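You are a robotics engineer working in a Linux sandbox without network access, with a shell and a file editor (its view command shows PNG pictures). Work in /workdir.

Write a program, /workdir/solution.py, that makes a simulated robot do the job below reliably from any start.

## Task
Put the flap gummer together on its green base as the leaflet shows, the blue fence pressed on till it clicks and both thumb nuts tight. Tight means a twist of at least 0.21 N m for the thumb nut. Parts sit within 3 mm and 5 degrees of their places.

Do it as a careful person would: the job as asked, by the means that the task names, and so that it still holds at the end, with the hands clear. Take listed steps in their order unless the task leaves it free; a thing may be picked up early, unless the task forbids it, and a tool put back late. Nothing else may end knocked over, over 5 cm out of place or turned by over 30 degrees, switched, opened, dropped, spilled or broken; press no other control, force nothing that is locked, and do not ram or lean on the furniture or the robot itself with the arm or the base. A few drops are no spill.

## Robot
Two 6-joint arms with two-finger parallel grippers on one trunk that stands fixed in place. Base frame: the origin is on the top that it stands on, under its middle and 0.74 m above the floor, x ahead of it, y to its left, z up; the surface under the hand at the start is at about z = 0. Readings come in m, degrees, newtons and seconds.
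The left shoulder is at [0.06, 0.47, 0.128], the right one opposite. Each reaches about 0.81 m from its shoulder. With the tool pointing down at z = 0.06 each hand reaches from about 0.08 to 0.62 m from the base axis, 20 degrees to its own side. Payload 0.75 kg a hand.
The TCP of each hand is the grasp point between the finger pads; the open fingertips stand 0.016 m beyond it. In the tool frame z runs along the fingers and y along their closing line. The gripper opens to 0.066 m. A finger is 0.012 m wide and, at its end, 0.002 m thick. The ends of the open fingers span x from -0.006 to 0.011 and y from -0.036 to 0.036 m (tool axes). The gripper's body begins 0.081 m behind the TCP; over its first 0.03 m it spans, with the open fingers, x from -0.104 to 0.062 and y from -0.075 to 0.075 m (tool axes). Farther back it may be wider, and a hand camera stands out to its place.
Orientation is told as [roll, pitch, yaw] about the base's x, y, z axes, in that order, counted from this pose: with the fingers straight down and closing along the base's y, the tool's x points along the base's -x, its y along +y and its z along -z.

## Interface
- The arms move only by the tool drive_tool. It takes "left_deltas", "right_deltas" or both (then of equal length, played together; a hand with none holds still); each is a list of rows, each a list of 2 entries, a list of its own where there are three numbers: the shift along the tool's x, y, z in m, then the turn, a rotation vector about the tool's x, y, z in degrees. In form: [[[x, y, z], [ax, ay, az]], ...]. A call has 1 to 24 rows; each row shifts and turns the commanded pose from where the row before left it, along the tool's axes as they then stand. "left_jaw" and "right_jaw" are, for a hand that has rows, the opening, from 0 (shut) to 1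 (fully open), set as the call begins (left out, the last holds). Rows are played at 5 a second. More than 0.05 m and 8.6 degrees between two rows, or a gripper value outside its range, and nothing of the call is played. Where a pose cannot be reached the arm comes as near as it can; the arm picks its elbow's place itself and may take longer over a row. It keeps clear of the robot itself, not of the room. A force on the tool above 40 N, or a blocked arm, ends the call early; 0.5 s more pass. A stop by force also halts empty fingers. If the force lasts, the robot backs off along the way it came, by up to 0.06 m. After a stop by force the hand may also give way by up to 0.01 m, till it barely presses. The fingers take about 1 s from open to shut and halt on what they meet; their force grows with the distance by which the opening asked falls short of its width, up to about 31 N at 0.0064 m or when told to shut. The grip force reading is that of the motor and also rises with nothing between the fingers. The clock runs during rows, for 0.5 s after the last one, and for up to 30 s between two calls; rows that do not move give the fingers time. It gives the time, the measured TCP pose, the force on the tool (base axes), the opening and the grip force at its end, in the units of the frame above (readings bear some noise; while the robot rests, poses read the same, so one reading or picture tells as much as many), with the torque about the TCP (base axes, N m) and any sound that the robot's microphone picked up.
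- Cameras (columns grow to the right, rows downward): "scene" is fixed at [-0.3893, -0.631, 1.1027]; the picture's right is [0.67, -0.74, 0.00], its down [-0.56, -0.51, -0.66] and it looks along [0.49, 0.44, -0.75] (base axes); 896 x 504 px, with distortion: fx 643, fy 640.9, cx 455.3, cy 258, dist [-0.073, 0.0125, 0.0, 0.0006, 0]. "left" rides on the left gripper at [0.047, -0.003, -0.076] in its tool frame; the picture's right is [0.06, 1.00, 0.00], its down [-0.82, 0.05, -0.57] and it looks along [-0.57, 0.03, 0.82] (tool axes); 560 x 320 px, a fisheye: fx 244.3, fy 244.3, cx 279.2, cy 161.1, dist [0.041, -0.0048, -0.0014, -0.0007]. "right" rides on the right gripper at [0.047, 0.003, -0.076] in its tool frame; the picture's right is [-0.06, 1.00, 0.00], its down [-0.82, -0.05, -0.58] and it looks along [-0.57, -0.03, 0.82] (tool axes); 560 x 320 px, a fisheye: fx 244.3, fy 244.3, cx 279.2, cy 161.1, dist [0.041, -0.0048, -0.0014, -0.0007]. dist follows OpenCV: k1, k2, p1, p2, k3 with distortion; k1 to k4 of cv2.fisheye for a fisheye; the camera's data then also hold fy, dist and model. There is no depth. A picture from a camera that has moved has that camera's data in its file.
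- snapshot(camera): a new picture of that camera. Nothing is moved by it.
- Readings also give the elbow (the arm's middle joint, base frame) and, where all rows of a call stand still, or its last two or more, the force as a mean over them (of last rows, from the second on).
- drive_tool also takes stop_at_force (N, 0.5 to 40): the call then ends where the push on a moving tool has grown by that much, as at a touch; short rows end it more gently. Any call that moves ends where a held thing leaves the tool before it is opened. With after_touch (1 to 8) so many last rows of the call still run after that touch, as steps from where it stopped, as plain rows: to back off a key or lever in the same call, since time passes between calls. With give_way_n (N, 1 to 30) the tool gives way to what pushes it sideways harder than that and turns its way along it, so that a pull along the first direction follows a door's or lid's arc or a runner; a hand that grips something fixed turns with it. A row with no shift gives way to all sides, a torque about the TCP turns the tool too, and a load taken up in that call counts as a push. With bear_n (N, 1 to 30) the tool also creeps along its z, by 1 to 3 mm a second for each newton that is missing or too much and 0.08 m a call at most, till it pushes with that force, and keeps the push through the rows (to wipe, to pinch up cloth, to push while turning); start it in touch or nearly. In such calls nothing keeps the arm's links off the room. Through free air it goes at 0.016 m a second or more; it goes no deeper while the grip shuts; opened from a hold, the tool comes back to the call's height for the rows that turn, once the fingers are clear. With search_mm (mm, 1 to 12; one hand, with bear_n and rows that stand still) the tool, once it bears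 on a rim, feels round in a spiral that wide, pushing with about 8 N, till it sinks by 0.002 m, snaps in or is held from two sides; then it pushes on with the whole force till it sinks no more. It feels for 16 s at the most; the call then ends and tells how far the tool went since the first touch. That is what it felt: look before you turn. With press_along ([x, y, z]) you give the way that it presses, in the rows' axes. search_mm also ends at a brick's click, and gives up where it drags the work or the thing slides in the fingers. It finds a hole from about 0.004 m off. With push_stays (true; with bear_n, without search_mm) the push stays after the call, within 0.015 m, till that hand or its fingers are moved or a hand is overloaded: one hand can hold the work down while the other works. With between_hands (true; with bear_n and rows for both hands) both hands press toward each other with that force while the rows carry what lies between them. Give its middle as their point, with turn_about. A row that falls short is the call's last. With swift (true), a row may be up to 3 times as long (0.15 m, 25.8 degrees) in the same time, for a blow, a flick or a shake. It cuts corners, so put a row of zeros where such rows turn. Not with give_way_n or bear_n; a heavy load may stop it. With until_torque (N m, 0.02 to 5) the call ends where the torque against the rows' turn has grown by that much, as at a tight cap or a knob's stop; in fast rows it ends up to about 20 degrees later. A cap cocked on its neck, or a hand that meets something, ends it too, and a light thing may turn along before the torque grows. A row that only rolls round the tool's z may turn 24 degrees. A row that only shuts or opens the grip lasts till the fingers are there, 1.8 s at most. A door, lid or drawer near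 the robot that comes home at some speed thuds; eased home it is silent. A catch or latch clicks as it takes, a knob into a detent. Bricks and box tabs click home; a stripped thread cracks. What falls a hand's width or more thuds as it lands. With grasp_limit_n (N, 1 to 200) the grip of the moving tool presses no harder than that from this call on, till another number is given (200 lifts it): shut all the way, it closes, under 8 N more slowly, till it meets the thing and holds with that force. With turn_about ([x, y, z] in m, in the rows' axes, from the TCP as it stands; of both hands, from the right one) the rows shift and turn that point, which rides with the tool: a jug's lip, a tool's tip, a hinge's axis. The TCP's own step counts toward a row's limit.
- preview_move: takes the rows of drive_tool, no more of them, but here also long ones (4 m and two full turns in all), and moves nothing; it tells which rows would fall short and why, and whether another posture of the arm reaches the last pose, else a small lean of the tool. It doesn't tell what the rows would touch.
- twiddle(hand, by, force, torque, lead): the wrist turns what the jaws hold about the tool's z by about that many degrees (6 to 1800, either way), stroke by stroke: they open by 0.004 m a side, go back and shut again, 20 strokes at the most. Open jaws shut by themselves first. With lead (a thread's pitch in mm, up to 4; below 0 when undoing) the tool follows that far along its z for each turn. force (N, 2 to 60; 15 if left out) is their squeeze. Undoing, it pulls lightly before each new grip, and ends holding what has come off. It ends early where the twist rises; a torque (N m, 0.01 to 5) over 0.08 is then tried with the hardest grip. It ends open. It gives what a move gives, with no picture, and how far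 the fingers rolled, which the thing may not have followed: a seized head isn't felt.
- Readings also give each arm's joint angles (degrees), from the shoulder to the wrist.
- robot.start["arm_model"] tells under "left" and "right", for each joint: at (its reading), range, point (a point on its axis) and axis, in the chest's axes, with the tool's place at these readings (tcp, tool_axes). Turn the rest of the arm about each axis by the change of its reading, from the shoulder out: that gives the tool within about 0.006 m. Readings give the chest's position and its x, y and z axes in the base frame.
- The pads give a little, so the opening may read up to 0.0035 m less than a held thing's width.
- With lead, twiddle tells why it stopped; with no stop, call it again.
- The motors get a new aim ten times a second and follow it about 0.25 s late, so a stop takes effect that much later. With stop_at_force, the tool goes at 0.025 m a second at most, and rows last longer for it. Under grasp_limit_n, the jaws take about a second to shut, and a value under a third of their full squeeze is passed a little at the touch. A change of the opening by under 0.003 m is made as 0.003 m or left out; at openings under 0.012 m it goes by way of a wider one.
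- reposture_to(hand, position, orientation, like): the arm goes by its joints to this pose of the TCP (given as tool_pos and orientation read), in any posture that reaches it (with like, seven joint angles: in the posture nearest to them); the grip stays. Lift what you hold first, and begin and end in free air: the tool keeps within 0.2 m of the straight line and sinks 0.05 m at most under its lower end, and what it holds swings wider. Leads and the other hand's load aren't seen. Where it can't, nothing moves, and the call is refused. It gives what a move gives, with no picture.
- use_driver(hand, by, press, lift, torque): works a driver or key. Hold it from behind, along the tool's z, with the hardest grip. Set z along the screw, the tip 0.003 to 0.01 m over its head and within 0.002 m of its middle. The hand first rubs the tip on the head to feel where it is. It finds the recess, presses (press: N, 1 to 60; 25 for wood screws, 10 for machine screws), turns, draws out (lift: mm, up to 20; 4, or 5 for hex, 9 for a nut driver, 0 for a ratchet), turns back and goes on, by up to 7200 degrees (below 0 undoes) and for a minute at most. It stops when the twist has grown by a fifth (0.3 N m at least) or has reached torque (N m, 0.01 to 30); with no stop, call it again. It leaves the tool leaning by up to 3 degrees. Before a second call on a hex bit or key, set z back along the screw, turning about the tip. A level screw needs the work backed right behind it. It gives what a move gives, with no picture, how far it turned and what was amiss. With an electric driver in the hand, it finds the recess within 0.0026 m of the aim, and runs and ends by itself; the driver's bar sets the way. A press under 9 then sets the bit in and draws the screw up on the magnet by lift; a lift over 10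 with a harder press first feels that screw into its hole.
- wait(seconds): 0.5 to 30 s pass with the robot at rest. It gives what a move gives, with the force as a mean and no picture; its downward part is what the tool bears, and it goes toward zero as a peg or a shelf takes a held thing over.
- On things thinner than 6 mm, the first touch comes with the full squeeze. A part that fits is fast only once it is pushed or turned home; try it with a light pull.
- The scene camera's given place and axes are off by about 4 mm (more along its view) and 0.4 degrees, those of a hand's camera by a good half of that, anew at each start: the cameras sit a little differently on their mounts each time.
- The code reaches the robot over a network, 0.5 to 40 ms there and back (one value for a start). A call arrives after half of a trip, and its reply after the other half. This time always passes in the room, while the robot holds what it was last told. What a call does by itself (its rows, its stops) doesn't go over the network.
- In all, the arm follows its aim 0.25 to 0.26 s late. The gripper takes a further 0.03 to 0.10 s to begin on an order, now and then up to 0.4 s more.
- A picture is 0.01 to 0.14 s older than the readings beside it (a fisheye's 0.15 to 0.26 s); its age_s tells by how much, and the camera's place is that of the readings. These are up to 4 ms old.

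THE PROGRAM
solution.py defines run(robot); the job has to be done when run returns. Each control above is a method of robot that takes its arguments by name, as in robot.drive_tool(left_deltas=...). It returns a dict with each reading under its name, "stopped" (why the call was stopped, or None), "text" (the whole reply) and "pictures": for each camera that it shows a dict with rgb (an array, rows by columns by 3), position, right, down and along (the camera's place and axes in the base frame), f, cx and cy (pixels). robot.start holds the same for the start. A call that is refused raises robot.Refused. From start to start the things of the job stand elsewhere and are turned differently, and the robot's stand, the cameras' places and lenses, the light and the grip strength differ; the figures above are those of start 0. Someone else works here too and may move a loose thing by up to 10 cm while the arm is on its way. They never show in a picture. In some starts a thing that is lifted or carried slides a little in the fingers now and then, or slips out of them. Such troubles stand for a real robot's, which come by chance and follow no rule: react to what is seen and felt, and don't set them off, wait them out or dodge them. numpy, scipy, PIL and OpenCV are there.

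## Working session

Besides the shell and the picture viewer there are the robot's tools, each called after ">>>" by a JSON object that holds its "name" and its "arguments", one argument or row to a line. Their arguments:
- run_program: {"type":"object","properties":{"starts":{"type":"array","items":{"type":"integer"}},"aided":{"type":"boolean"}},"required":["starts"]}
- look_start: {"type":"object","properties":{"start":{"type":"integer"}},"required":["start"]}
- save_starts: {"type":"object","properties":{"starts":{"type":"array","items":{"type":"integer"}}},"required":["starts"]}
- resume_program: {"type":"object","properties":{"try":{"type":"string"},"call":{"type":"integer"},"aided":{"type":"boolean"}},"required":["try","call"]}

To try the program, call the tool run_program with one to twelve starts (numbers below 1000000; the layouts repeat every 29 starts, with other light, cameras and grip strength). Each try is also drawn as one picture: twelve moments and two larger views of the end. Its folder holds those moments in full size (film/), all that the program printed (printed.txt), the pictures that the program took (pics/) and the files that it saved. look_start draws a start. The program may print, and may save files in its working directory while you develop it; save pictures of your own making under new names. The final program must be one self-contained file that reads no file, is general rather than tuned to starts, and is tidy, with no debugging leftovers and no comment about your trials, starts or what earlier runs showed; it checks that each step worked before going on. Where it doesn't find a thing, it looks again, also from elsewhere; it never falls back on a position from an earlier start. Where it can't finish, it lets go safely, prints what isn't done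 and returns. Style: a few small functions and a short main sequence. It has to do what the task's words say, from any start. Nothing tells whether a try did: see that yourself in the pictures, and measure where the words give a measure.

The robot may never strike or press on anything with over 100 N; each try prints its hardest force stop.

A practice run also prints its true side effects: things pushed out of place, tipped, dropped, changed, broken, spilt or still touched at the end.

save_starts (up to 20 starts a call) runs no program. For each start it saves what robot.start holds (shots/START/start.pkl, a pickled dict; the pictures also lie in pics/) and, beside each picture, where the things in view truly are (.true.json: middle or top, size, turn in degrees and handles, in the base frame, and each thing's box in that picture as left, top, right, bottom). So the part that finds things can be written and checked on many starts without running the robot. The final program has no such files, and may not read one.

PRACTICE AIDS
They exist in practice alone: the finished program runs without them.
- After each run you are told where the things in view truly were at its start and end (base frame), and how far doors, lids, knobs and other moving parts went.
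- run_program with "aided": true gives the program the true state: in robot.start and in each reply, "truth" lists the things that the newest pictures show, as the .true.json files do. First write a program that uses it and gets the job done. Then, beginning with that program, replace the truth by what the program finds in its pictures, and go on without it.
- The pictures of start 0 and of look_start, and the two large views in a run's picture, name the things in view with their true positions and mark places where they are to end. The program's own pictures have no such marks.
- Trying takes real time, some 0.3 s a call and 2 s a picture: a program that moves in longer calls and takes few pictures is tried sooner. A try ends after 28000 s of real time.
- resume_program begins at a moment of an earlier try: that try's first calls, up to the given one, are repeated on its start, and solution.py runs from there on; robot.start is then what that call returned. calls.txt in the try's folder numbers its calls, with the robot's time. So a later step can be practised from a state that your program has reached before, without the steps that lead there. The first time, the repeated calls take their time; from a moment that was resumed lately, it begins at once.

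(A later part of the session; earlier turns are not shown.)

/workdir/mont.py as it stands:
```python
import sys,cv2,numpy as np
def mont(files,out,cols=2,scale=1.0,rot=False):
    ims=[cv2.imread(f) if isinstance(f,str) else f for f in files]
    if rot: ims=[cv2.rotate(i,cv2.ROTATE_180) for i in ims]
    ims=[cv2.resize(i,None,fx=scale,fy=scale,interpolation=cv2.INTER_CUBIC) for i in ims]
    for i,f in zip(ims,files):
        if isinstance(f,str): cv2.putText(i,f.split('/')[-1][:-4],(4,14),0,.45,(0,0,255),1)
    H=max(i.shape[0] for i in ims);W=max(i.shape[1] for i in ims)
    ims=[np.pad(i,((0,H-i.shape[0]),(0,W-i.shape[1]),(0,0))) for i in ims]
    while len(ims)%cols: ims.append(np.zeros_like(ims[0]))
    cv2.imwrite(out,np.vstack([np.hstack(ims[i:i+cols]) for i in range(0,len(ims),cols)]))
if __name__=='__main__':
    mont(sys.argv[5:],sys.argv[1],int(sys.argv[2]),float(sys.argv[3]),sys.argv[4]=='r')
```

View /workdir/v/a.png

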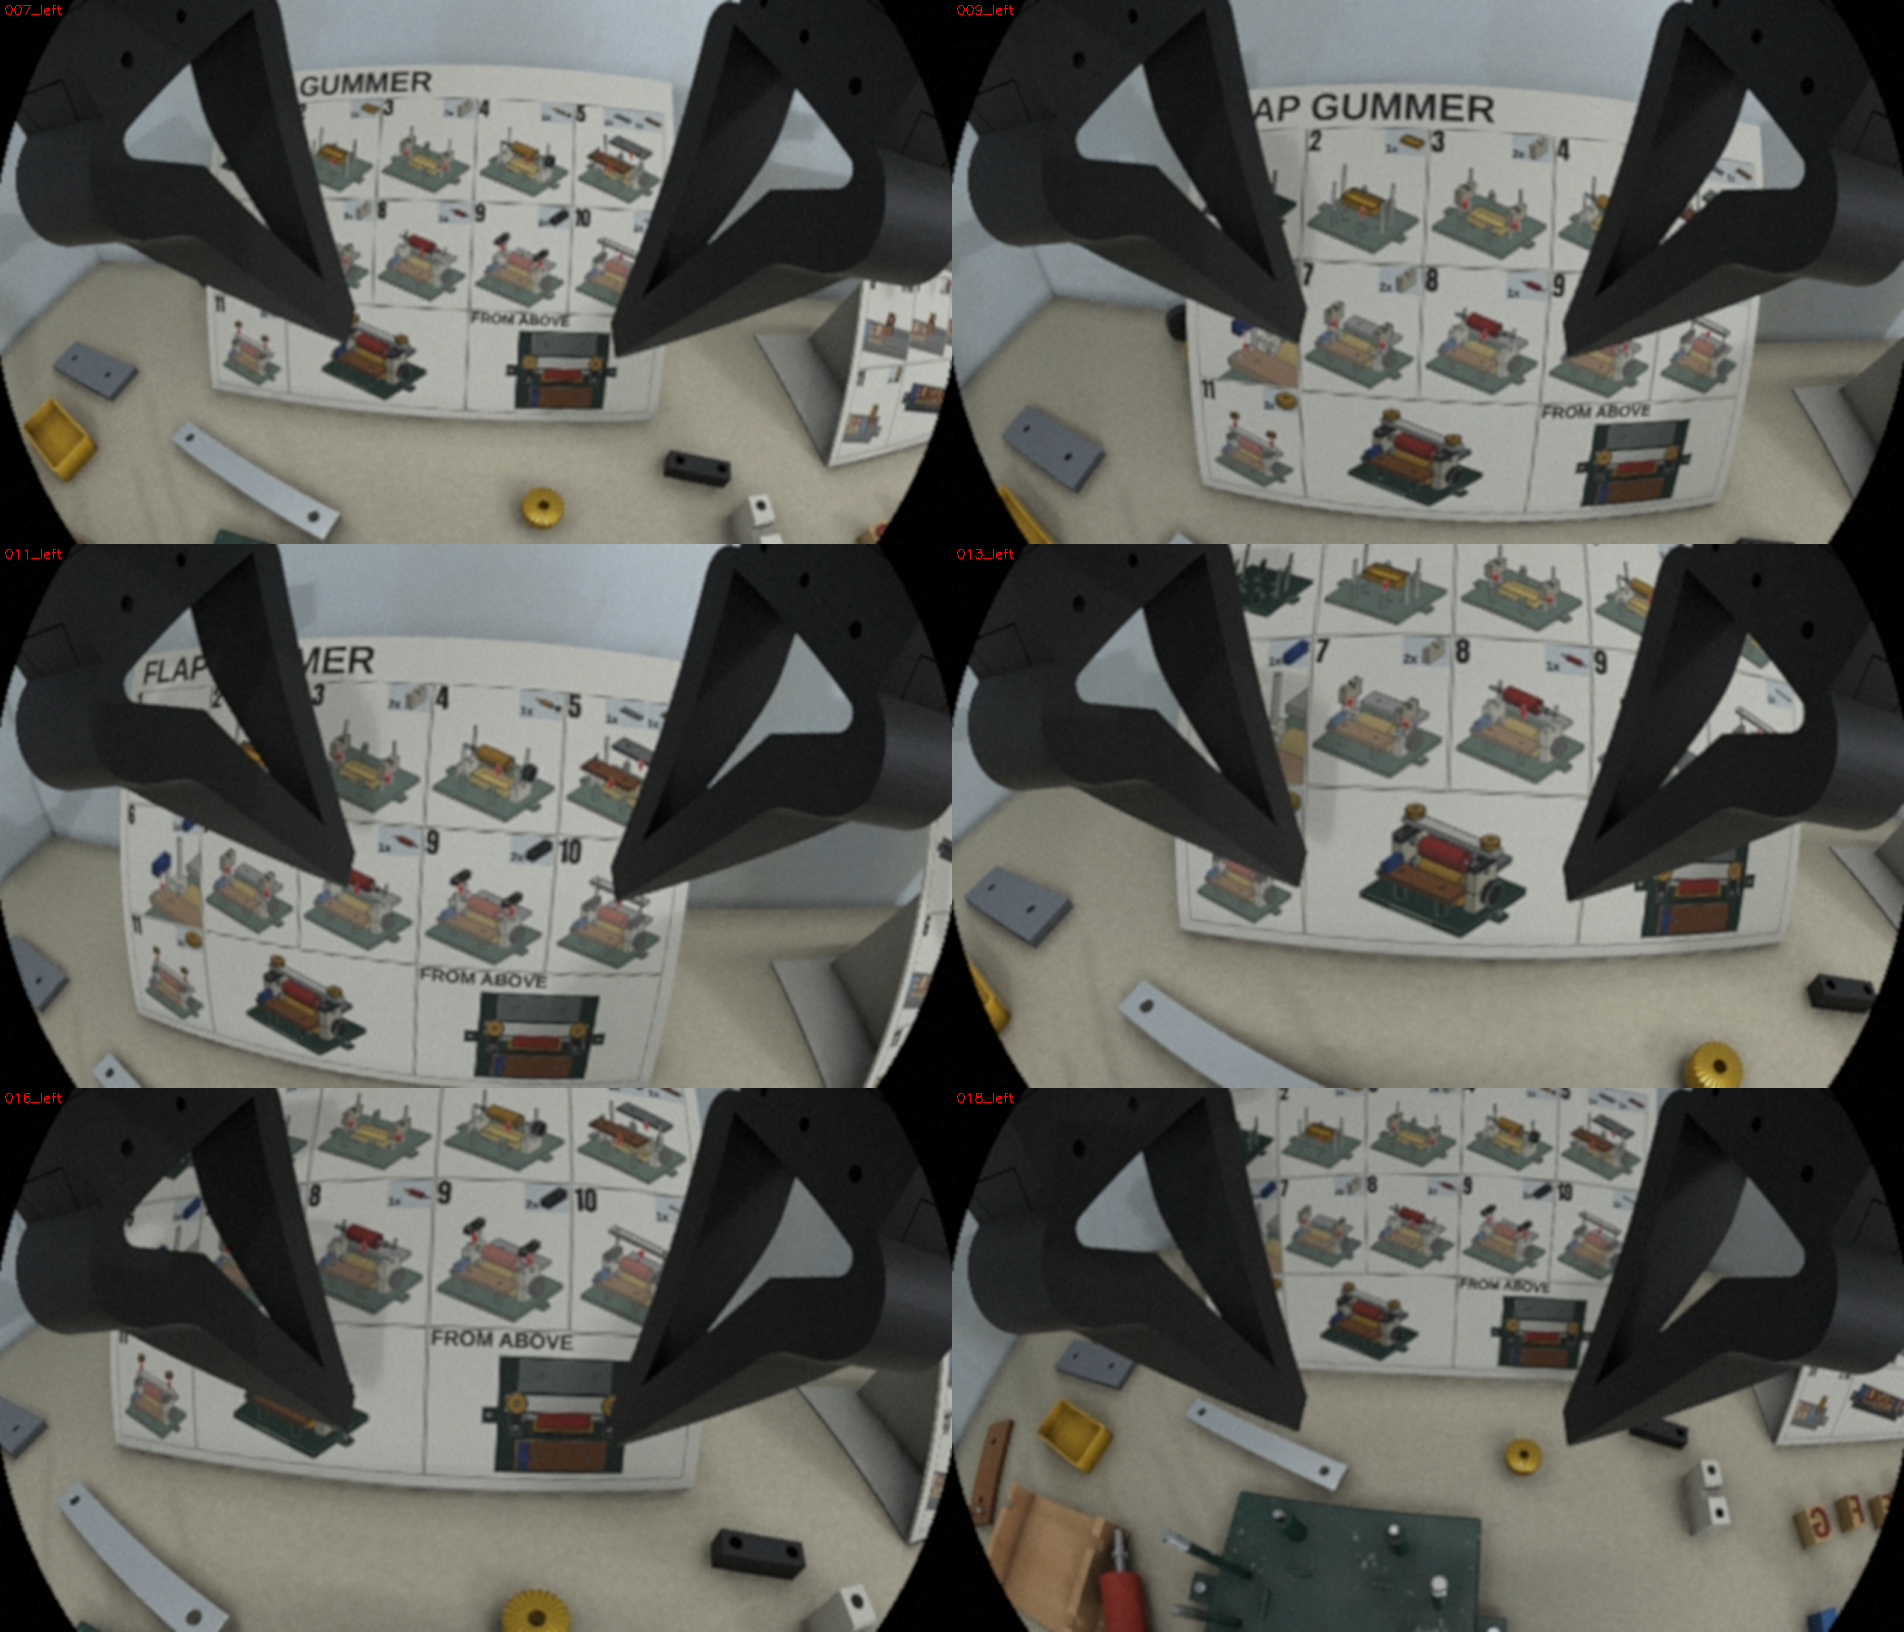

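```bash
cd /workdir; cat > lib0.py <<'EOF'
import numpy as np, cv2, pickle, time
from scipy.spatial.transform import Rotation as Rot
R0 = np.diag([-1., 1., -1.])
def rmat(rpy): return Rot.from_euler('xyz', rpy, degrees=True).as_matrix() @ R0
def rpy(R): return Rot.from_matrix(R @ R0.T).as_euler('xyz', degrees=True)
LOG=[]
class Arm:
    def __init__(s, robot, h):
        s.robot, s.h = robot, h
        s.r = robot.start
    @property
    def p(s): return np.array(s.r[s.h + '_tool_pos'], float)
    @property
    def R(s): return rmat(s.r[s.h + '_orientation'])
    def rows(s, p, R, step=0.04, ang=8):
        p0, Ra = s.p, s.R
        rv = Rot.from_matrix(Ra.T @ R).as_rotvec()
        n = int(max(1, np.ceil(np.linalg.norm(p - p0) / step), np.ceil(np.degrees(np.linalg.norm(rv)) / ang)))
        out = []
        for i in range(n):
            Ri = Ra @ Rot.from_rotvec(rv * i / n).as_matrix()
            out.append([(Ri.T @ (p - p0) / n).tolist(), np.degrees(rv / n).tolist()])
        return out
    def go(s, p, R, jaw=None, step=0.04, hold=0, **kw):
        p = np.array(p, float)
        rows = s.rows(p, R, step) + [[[0, 0, 0], [0, 0, 0]]] * hold
        for i in range(0, len(rows), 24):
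            a = {s.h + '_deltas': rows[i:i + 24]}
            if jaw is not None: a[s.h + '_jaw'] = jaw
            s.r = s.robot.drive_tool(**a, **kw)
        print(s.h, 'cmd', p.round(4), rpy(R).round(1), 'got', s.p, s.r[s.h + '_orientation'], 'F', s.r[s.h + '_contact_force'], s.r['stopped'], 't', s.r['t'])
        return s.r
    def snap(s, tag=''):
        r = s.robot.snapshot(camera=s.h)
        LOG.append(dict(tag=tag, h=s.h, pic=r['pictures'][s.h], r={k:v for k,v in s.r.items() if k not in('pictures',)}, truth=r.get('truth')))
        return r
    def aim(s, target, dist, az, el, tag=''):
        """camera looks at target from dist, az = view heading, el = depression; target put high in picture"""
        R = Rot.from_euler('z', az, degrees=True).as_matrix() @ rmat([0, el - 66, 0])
        d = np.array([np.cos(np.radians(el))*np.cos(np.radians(az)), np.cos(np.radians(el))*np.sin(np.radians(az)), -np.sin(np.radians(el))])
        c = np.array(target) - d*dist
        p = c - R @ np.array([0.047, 0, -0.076])
        s.go(p, R, hold=2)
        return s.snap(tag)
def save(): pickle.dump(LOG, open('log.pkl','wb'))
EOF
cat lib0.py > solution.py; cat >> solution.py <<'EOF'
def run(robot):
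    L = Arm(robot, 'left'); A = Arm(robot, 'right')
    L.go([0.25,0.42,0.27], rmat([0,0,0]))
    B=np.array([0.28,0.02,0.02])
    for az in [0,45,90,135,-40]:
        A.aim(B,0.24,az,85)
        A.aim(B,0.22,az,62)
    A.go([0.28,-0.05,0.25],rmat([0,0,0]))
    for dx,dy in [(0,-0.06),(0,0.05),(0.05,0),(-0.05,0)]:
        A.aim(B+[dx,dy,0.03],0.18,0,75)
    A.go([0.28,-0.05,0.25],rmat([0,0,0]))
    A.aim(B+[0,-0.06,0.04],0.15,0,45)
    A.aim(B+[0,-0.06,0.04],0.15,70,45)
    A.go([0.25,-0.2,0.2],rmat([0,0,0]))
    A.aim([0.193,-0.211,0.02],0.125,14,85)
    A.aim([0.193,-0.211,0.02],0.125,104,55)
    A.aim([0.113,-0.206,0.01],0.125,90,55)
    A.aim([0.294,-0.335,0.01],0.12,0,80)
    A.aim([0.375,-0.379,0.01],0.12,0,70)
    A.aim([0.427,-0.218,0.01],0.12,0,70)
    A.go([0.3,-0.45,0.27], rmat([0,0,0]))
    robot.snapshot(camera='scene')
    for t,az in [([0.393,0.221,0.01],-10),([0.31,0.463,0.01],-34),([0.22,0.276,0.03],-10),([0.498,0.1,0.0],-6),([0.57,0.3,0.02],0)]:
        L.aim(t,0.14,az,80)
        L.aim(t,0.14,az,55)
        L.go(L.p+[0,0,0.08],L.R)
    save()
EOF
```

```text
(no output)
```

>>> {"name": "run_program", "arguments": {
  "starts": [0],
  "aided": true
}}

```text
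start 0: the program ran to its end; ended at 81 s after 75 calls; force stops 0; side effects: none; picture: runs/005_start0/film.png
truly, at the start (base frame, m): paste pan middle [0.393, 0.221, 0.011], turned -101.0 degrees; bearing block middle [0.193, -0.211, 0.018], turned -76.0 degrees; bearing block middle [0.434, -0.018, 0.018], turned -172.0 degrees; bearing block middle [0.116, -0.027, 0.018], turned -172.0 degrees; bearing block middle [0.33, -0.198, 0.018], turned 66.0 degrees; gumming roller middle [0.589, 0.28, 0.028], turned -42.0 degrees; rubber roller middle [0.22, 0.276, 0.03], turned -100.0 degrees; feed board middle [0.31, 0.463, 0.01], turned -124.0 degrees; delivery board middle [0.579, 0.281, 0.005], turned -50.0 degrees; bearing cap middle [0.427, -0.218, 0.008], turned 86.0 degrees; bearing cap middle [0.037, -0.179, 0.008], turned -64.0 degrees; tie bar middle [0.498, 0.1, 0.005], turned -96.0 degrees; paper fence middle [0.375, -0.379, 0.008], turned -90.0 degrees; thumb nut middle [0.113, -0.206, 0.008], turned 162.0 degrees; thumb nut middle [0.294, -0.335, 0.008], turned -180.0 degrees; roller rest middle [0.184, 0.282, 0.018], turned -100.0 degrees
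truly, at the end (base frame, m): paste pan middle [0.393, 0.221, 0.011], turned -101.0 degrees; bearing block middle [0.149, -0.215, 0.009], turned 92.0 degrees; bearing block middle [0.434, -0.018, 0.018], turned -172.0 degrees; bearing block middle [0.116, -0.027, 0.018], turned -172.0 degrees; bearing block middle [0.33, -0.198, 0.018], turned 66.0 degrees; gumming roller middle [0.589, 0.28, 0.028], turned -42.0 degrees; rubber roller middle [0.22, 0.276, 0.03], turned -100.0 degrees; feed board middle [0.31, 0.463, 0.01], turned -124.0 degrees; delivery board middle [0.579, 0.281, 0.005], turned -50.0 degrees; bearing cap middle [0.427, -0.218, 0.008], turned 86.0 degrees; bearing cap middle [0.037, -0.179, 0.008], turned -64.0 degrees; tie bar middle [0.498, 0.1, 0.005], turned -96.0 degrees; paper fence middle [0.375, -0.379, 0.008], turned -90.0 degrees; thumb nut middle [0.098, -0.206, 0.008], turned 174.0 degrees; thumb nut middle [0.294, -0.335, 0.008], turned -180.0 degrees; blue spacer middle [0.277, -0.415, 0.01], turned -89.0 degrees
1] [ 0. 14.  0.] got [ 0.2892 -0.3384  0.0373] [-0.3, 15.0, 0.9] F [-3.8, -1.8, -0.1] None t 49.3
right cmd [ 0.3755 -0.379   0.0437] [0. 4. 0.] got [ 0.3751 -0.3771  0.0433] [-0.1, 4.4, -0.9] F [-4.2, -0.1, 0.7] None t 50.8
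right cmd [ 0.4275 -0.218   0.0437] [0. 4. 0.] got [ 0.4317 -0.2238  0.0447] [-0.4, 3.9, -0.2] F [-5.3, -3.0, -1.5] None t 52.8
right cmd [ 0.3  -0.45  0.27] [0. 0. 0.] got [ 0.2999 -0.4478  0.2627] [0.5, 0.8, 0.1] F [-0.4, 1.5, -2.6] None t 55.1
left cmd [0.3959 0.2205 0.0628] [  0.  14. -10.] got [0.3919 0.2232 0.0599] [0.3, 14.4, -9.8] F [-4.9, 3.7, 0.3] None t 57.9
left cmd [0.3736 0.2244 0.059 ] [  0. -11. -10.] got [0.3766 0.2241 0.0557] [0.0, -10.4, -10.2] F [4.6, -3.3, -1.6] None t 59.7
left cmd [0.3766 0.2241 0.1357] [  0.  -10.4 -10.2] got [0.3754 0.2267 0.1317] [0.6, -10.0, -9.8] F [0.9, 0.9, -3.3] None t 60.6
left cmd [0.3124 0.4614 0.0628] [  0.  14. -34.] got [0.318  0.4522 0.0695] [-0.4, 11.9, -34.7] F [1.1, -0.3, 1.5] None t 63.0
left cmd [0.2937 0.474  0.059 ] [  0. -11. -34.] got [0.292  0.4763 0.0573] [-0.4, -10.3, -34.0] F [3.6, 0.1, -0.5] None t 64.5
left cmd [0.292  0.4763 0.1373] [ -0.4 -10.3 -34. ] got [0.2881 0.476  0.1305] [-0.8, -10.0, -34.5] F [0.1, -0.6, -2.5] None t 65.7
left cmd [0.2229 0.2755 0.0828] [  0.  14. -10.] got [0.2296 0.2804 0.0842] [1.0, 13.2, -9.2] F [-1.8, 2.8, -0.3] None t 67.8
left cmd [0.2006 0.2794 0.079 ] [  0. -11. -10.] got [0.2029 0.2776 0.0806] [0.0, -10.7, -9.8] F [3.2, -3.1, -0.2] None t 69.5
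left cmd [0.2029 0.2776 0.1606] [  0.  -10.7  -9.8] got [0.203  0.2815 0.1123] [0.8, -10.6, -9.3] F [0.2, -2.2, 1.1] stopped in row 3 (left hand): the arm was blocked (upper arm on something outside); the commanded pose is now the measured one t 70.7
left cmd [0.5009 0.0997 0.0528] [ 0. 14. -6.] got [0.4789 0.104  0.0554] [0.0, 12.6, -6.8] F [-5.4, 2.2, 3.6] None t 73.4
left cmd [0.4784 0.1021 0.049 ] [  0. -11.  -6.] got [0.4811 0.1078 0.0338] [0.6, -9.2, -5.9] F [5.9, -5.5, -0.8] None t 75.0
left cmd [0.4811 0.1078 0.1138] [ 0.6 -9.2 -5.9] got [0.4781 0.1122 0.1073] [1.2, -8.7, -5.4] F [0.0, 0.3, -2.3] None t 76.0
left cmd [0.5729 0.3    0.0728] [ 0. 14.  0.] got [0.5748 0.2961 0.0858] [-1.4, 13.4, -0.3] F [-4.0, 0.1, -0.1] None t 78.1
left cmd [0.5503 0.3    0.069 ] [  0. -11.   0.] got [0.5528 0.2974 0.0628] [-0.1, -10.9, -0.4] F [7.2, -1.9, -1.2] None t 79.9
left cmd [0.5528 0.2974 0.1428] [ -0.1 -10.9  -0.4] got [0.5466 0.3005 0.1355] [0.3, -10.2, -0.1] F [-0.6, 0.8, -2.6] None t 80.9
```

```bash
cd /workdir; cat runs/005_start0/printed.txt | head -30; ls runs/005_start0; python3 mont.py v/a.png 3 1.15 r $(ls runs/005_start0/pics/*_right.png | sed -n 2,16p);python3 mont.py v/b.png 3 1.15 r $(ls runs/005_start0/pics/*_right.png | sed -n 17,30p) $(ls runs/005_start0/pics/*_left.png | sed -n 2,12p)
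```

```text
left cmd [0.25 0.42 0.27] [0. 0. 0.] got [0.2488 0.4204 0.2699] [-0.8, -0.4, 0.2] F [2.2, -1.2, 2.1] None t 2.4
right cmd [0.2788 0.02   0.1719] [ 0. 19.  0.] got [0.2811 0.0093 0.1794] [0.1, 17.4, 0.1] F [-2.1, -3.6, 0.2] None t 4.3
right cmd [0.2289 0.02   0.1417] [ 0. -4.  0.] got [0.2291 0.0216 0.1283] [-1.3, -3.5, 0.4] F [3.8, 10.2, 2.0] None t 5.9
right cmd [0.2791 0.0191 0.1719] [ 0. 19. 45.] got [0.2586 0.018  0.1649] [-2.3, 10.1, 26.8] F [-2.3, -3.7, 0.5] None t 7.4
right cmd [ 0.2439 -0.0161  0.1417] [ 0. -4. 45.] got [ 0.2468 -0.0174  0.1348] [0.1, -3.5, 44.9] F [3.2, 7.0, 1.0] None t 9.1
right cmd [0.28   0.0188 0.1719] [ 0. 19. 90.] got [0.2654 0.0062 0.1662] [-2.1, 11.8, 76.2] F [-3.2, -6.5, -0.6] None t 10.8
right cmd [ 0.28   -0.0311  0.1417] [ 0. -4. 90.] got [ 0.2812 -0.0276  0.1339] [0.3, -3.4, 89.8] F [2.9, 7.1, 0.9] None t 12.5
right cmd [0.2809 0.0191 0.1719] [  0.  19. 135.] got [0.281  0.0151 0.18  ] [-1.2, 18.1, 133.7] F [-0.3, -0.3, 0.7] None t 14.8
right cmd [ 0.3161 -0.0161  0.1417] [  0.  -4. 135.] got [ 0.3158 -0.0162  0.1323] [1.1, -3.4, 135.0] F [5.6, 9.2, 0.3] None t 16.5
right cmd [0.2791 0.0208 0.1719] [  0.  19. -40.] got [0.281  0.019  0.1723] [0.3, 19.2, -39.6] F [5.0, 8.1, 1.3] None t 21.9
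right cmd [0.2409 0.0528 0.1417] [ -0.  -4. -40.] got [0.237  0.0524 0.152 ] [0.6, -3.6, -39.8] F [-3.0, -10.2, -3.0] None t 23.5
right cmd [ 0.28 -0.05  0.25] [0. 0. 0.] got [ 0.282  -0.049   0.2429] [-0.3, -0.1, -0.5] F [3.8, 7.8, 4.7] None t 25.1
right cmd [ 0.2679 -0.04    0.1414] [0. 9. 0.] got [ 0.2655 -0.0393  0.1518] [0.9, 8.4, 0.4] F [0.1, 0.5, 2.8] None t 26.6
right cmd [0.2679 0.07   0.1414] [0. 9. 0.] got [0.2692 0.042  0.1375] [-0.7, 9.4, 0.1] F [-2.6, -5.6, -1.2] None t 28.0
right cmd [0.3179 0.02   0.1414] [0. 9. 0.] got [0.3175 0.0202 0.1332] [-0.2, 9.5, -0.5] F [2.9, 3.6, 0.1] None t 29.3
right cmd [0.2179 0.02   0.1414] [0. 9. 0.] got [0.2171 0.022  0.1418] [-0.5, 8.7, 0.7] F [4.5, 10.5, 1.4] None t 30.9
right cmd [ 0.28 -0.05  0.25] [0. 0. 0.] got [ 0.2789 -0.0527  0.2468] [0.1, 0.5, -0.7] F [-0.4, -1.1, -2.7] None t 32.2
right cmd [ 0.245 -0.04   0.112] [  0. -21.   0.] got [ 0.2491 -0.0378  0.1245] [1.4, -21.7, -0.3] F [-0.1, 2.1, 1.8] None t 34.0
right cmd [ 0.268  -0.0728  0.112 ] [  0. -21.  70.] got [ 0.2556 -0.0725  0.1129] [0.5, -20.3, 70.1] F [-6.2, -5.5, 7.5] None t 36.7
right cmd [ 0.25 -0.2   0.2 ] [0. 0. 0.] got [ 0.2561 -0.2006  0.1911] [-0.3, 0.1, 0.5] F [-0.2, -0.6, -2.7] None t 39.3
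right cmd [ 0.2015 -0.2089  0.0574] [-0. 19. 14.] got [ 0.2059 -0.2041  0.0638] [1.1, 17.4, 13.5] F [-0.2, 0.8, 2.7] None t 41.0
right cmd [ 0.1957 -0.2217  0.0568] [  0. -11. 104.] got [ 0.1944 -0.2228  0.0553] [0.7, -10.4, 104.1] F [2.1, 3.6, -0.2] None t 44.4
right cmd [ 0.113  -0.2171  0.0468] [  0. -11.  90.] got [ 0.1197 -0.2142  0.0518] [-0.7, -12.2, 90.0] F [3.2, 2.7, 5.3] None t 45.9
right cmd [ 0.3004 -0.335   0.0431] [ 0. 14.  0.] got [ 0.2892 -0.3384  0.0373] [-0.3, 15.0, 0.9] F [-3.8, -1.8, -0.1] None t 49.3
right cmd [ 0.3755 -0.379   0.0437] [0. 4. 0.] got [ 0.3751 -0.3771  0.0433] [-0.1, 4.4, -0.9] F [-4.2, -0.1, 0.7] None t 50.8
right cmd [ 0.4275 -0.218   0.0437] [0. 4. 0.] got [ 0.4317 -0.2238  0.0447] [-0.4, 3.9, -0.2] F [-5.3, -3.0, -1.5] None t 52.8
right cmd [ 0.3  -0.45  0.27] [0. 0. 0.] got [ 0.2999 -0.4478  0.2627] [0.5, 0.8, 0.1] F [-0.4, 1.5, -2.6] None t 55.1
left cmd [0.3959 0.2205 0.0628] [  0.  14. -10.] got [0.3919 0.2232 0.0599] [0.3, 14.4, -9.8] F [-4.9, 3.7, 0.3] None t 57.9
left cmd [0.3736 0.2244 0.059 ] [  0. -11. -10.] got [0.3766 0.2241 0.0557] [0.0, -10.4, -10.2] F [4.6, -3.3, -1.6] None t 59.7
left cmd [0.3766 0.2241 0.1357] [  0.  -10.4 -10.2] got [0.3754 0.2267 0.1317] [0.6, -10.0, -9.8] F [0.9, 0.9, -3.3] None t 60.6
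calls.txt
film
film.png
log.pkl
pics
printed.txt
solution.py
```

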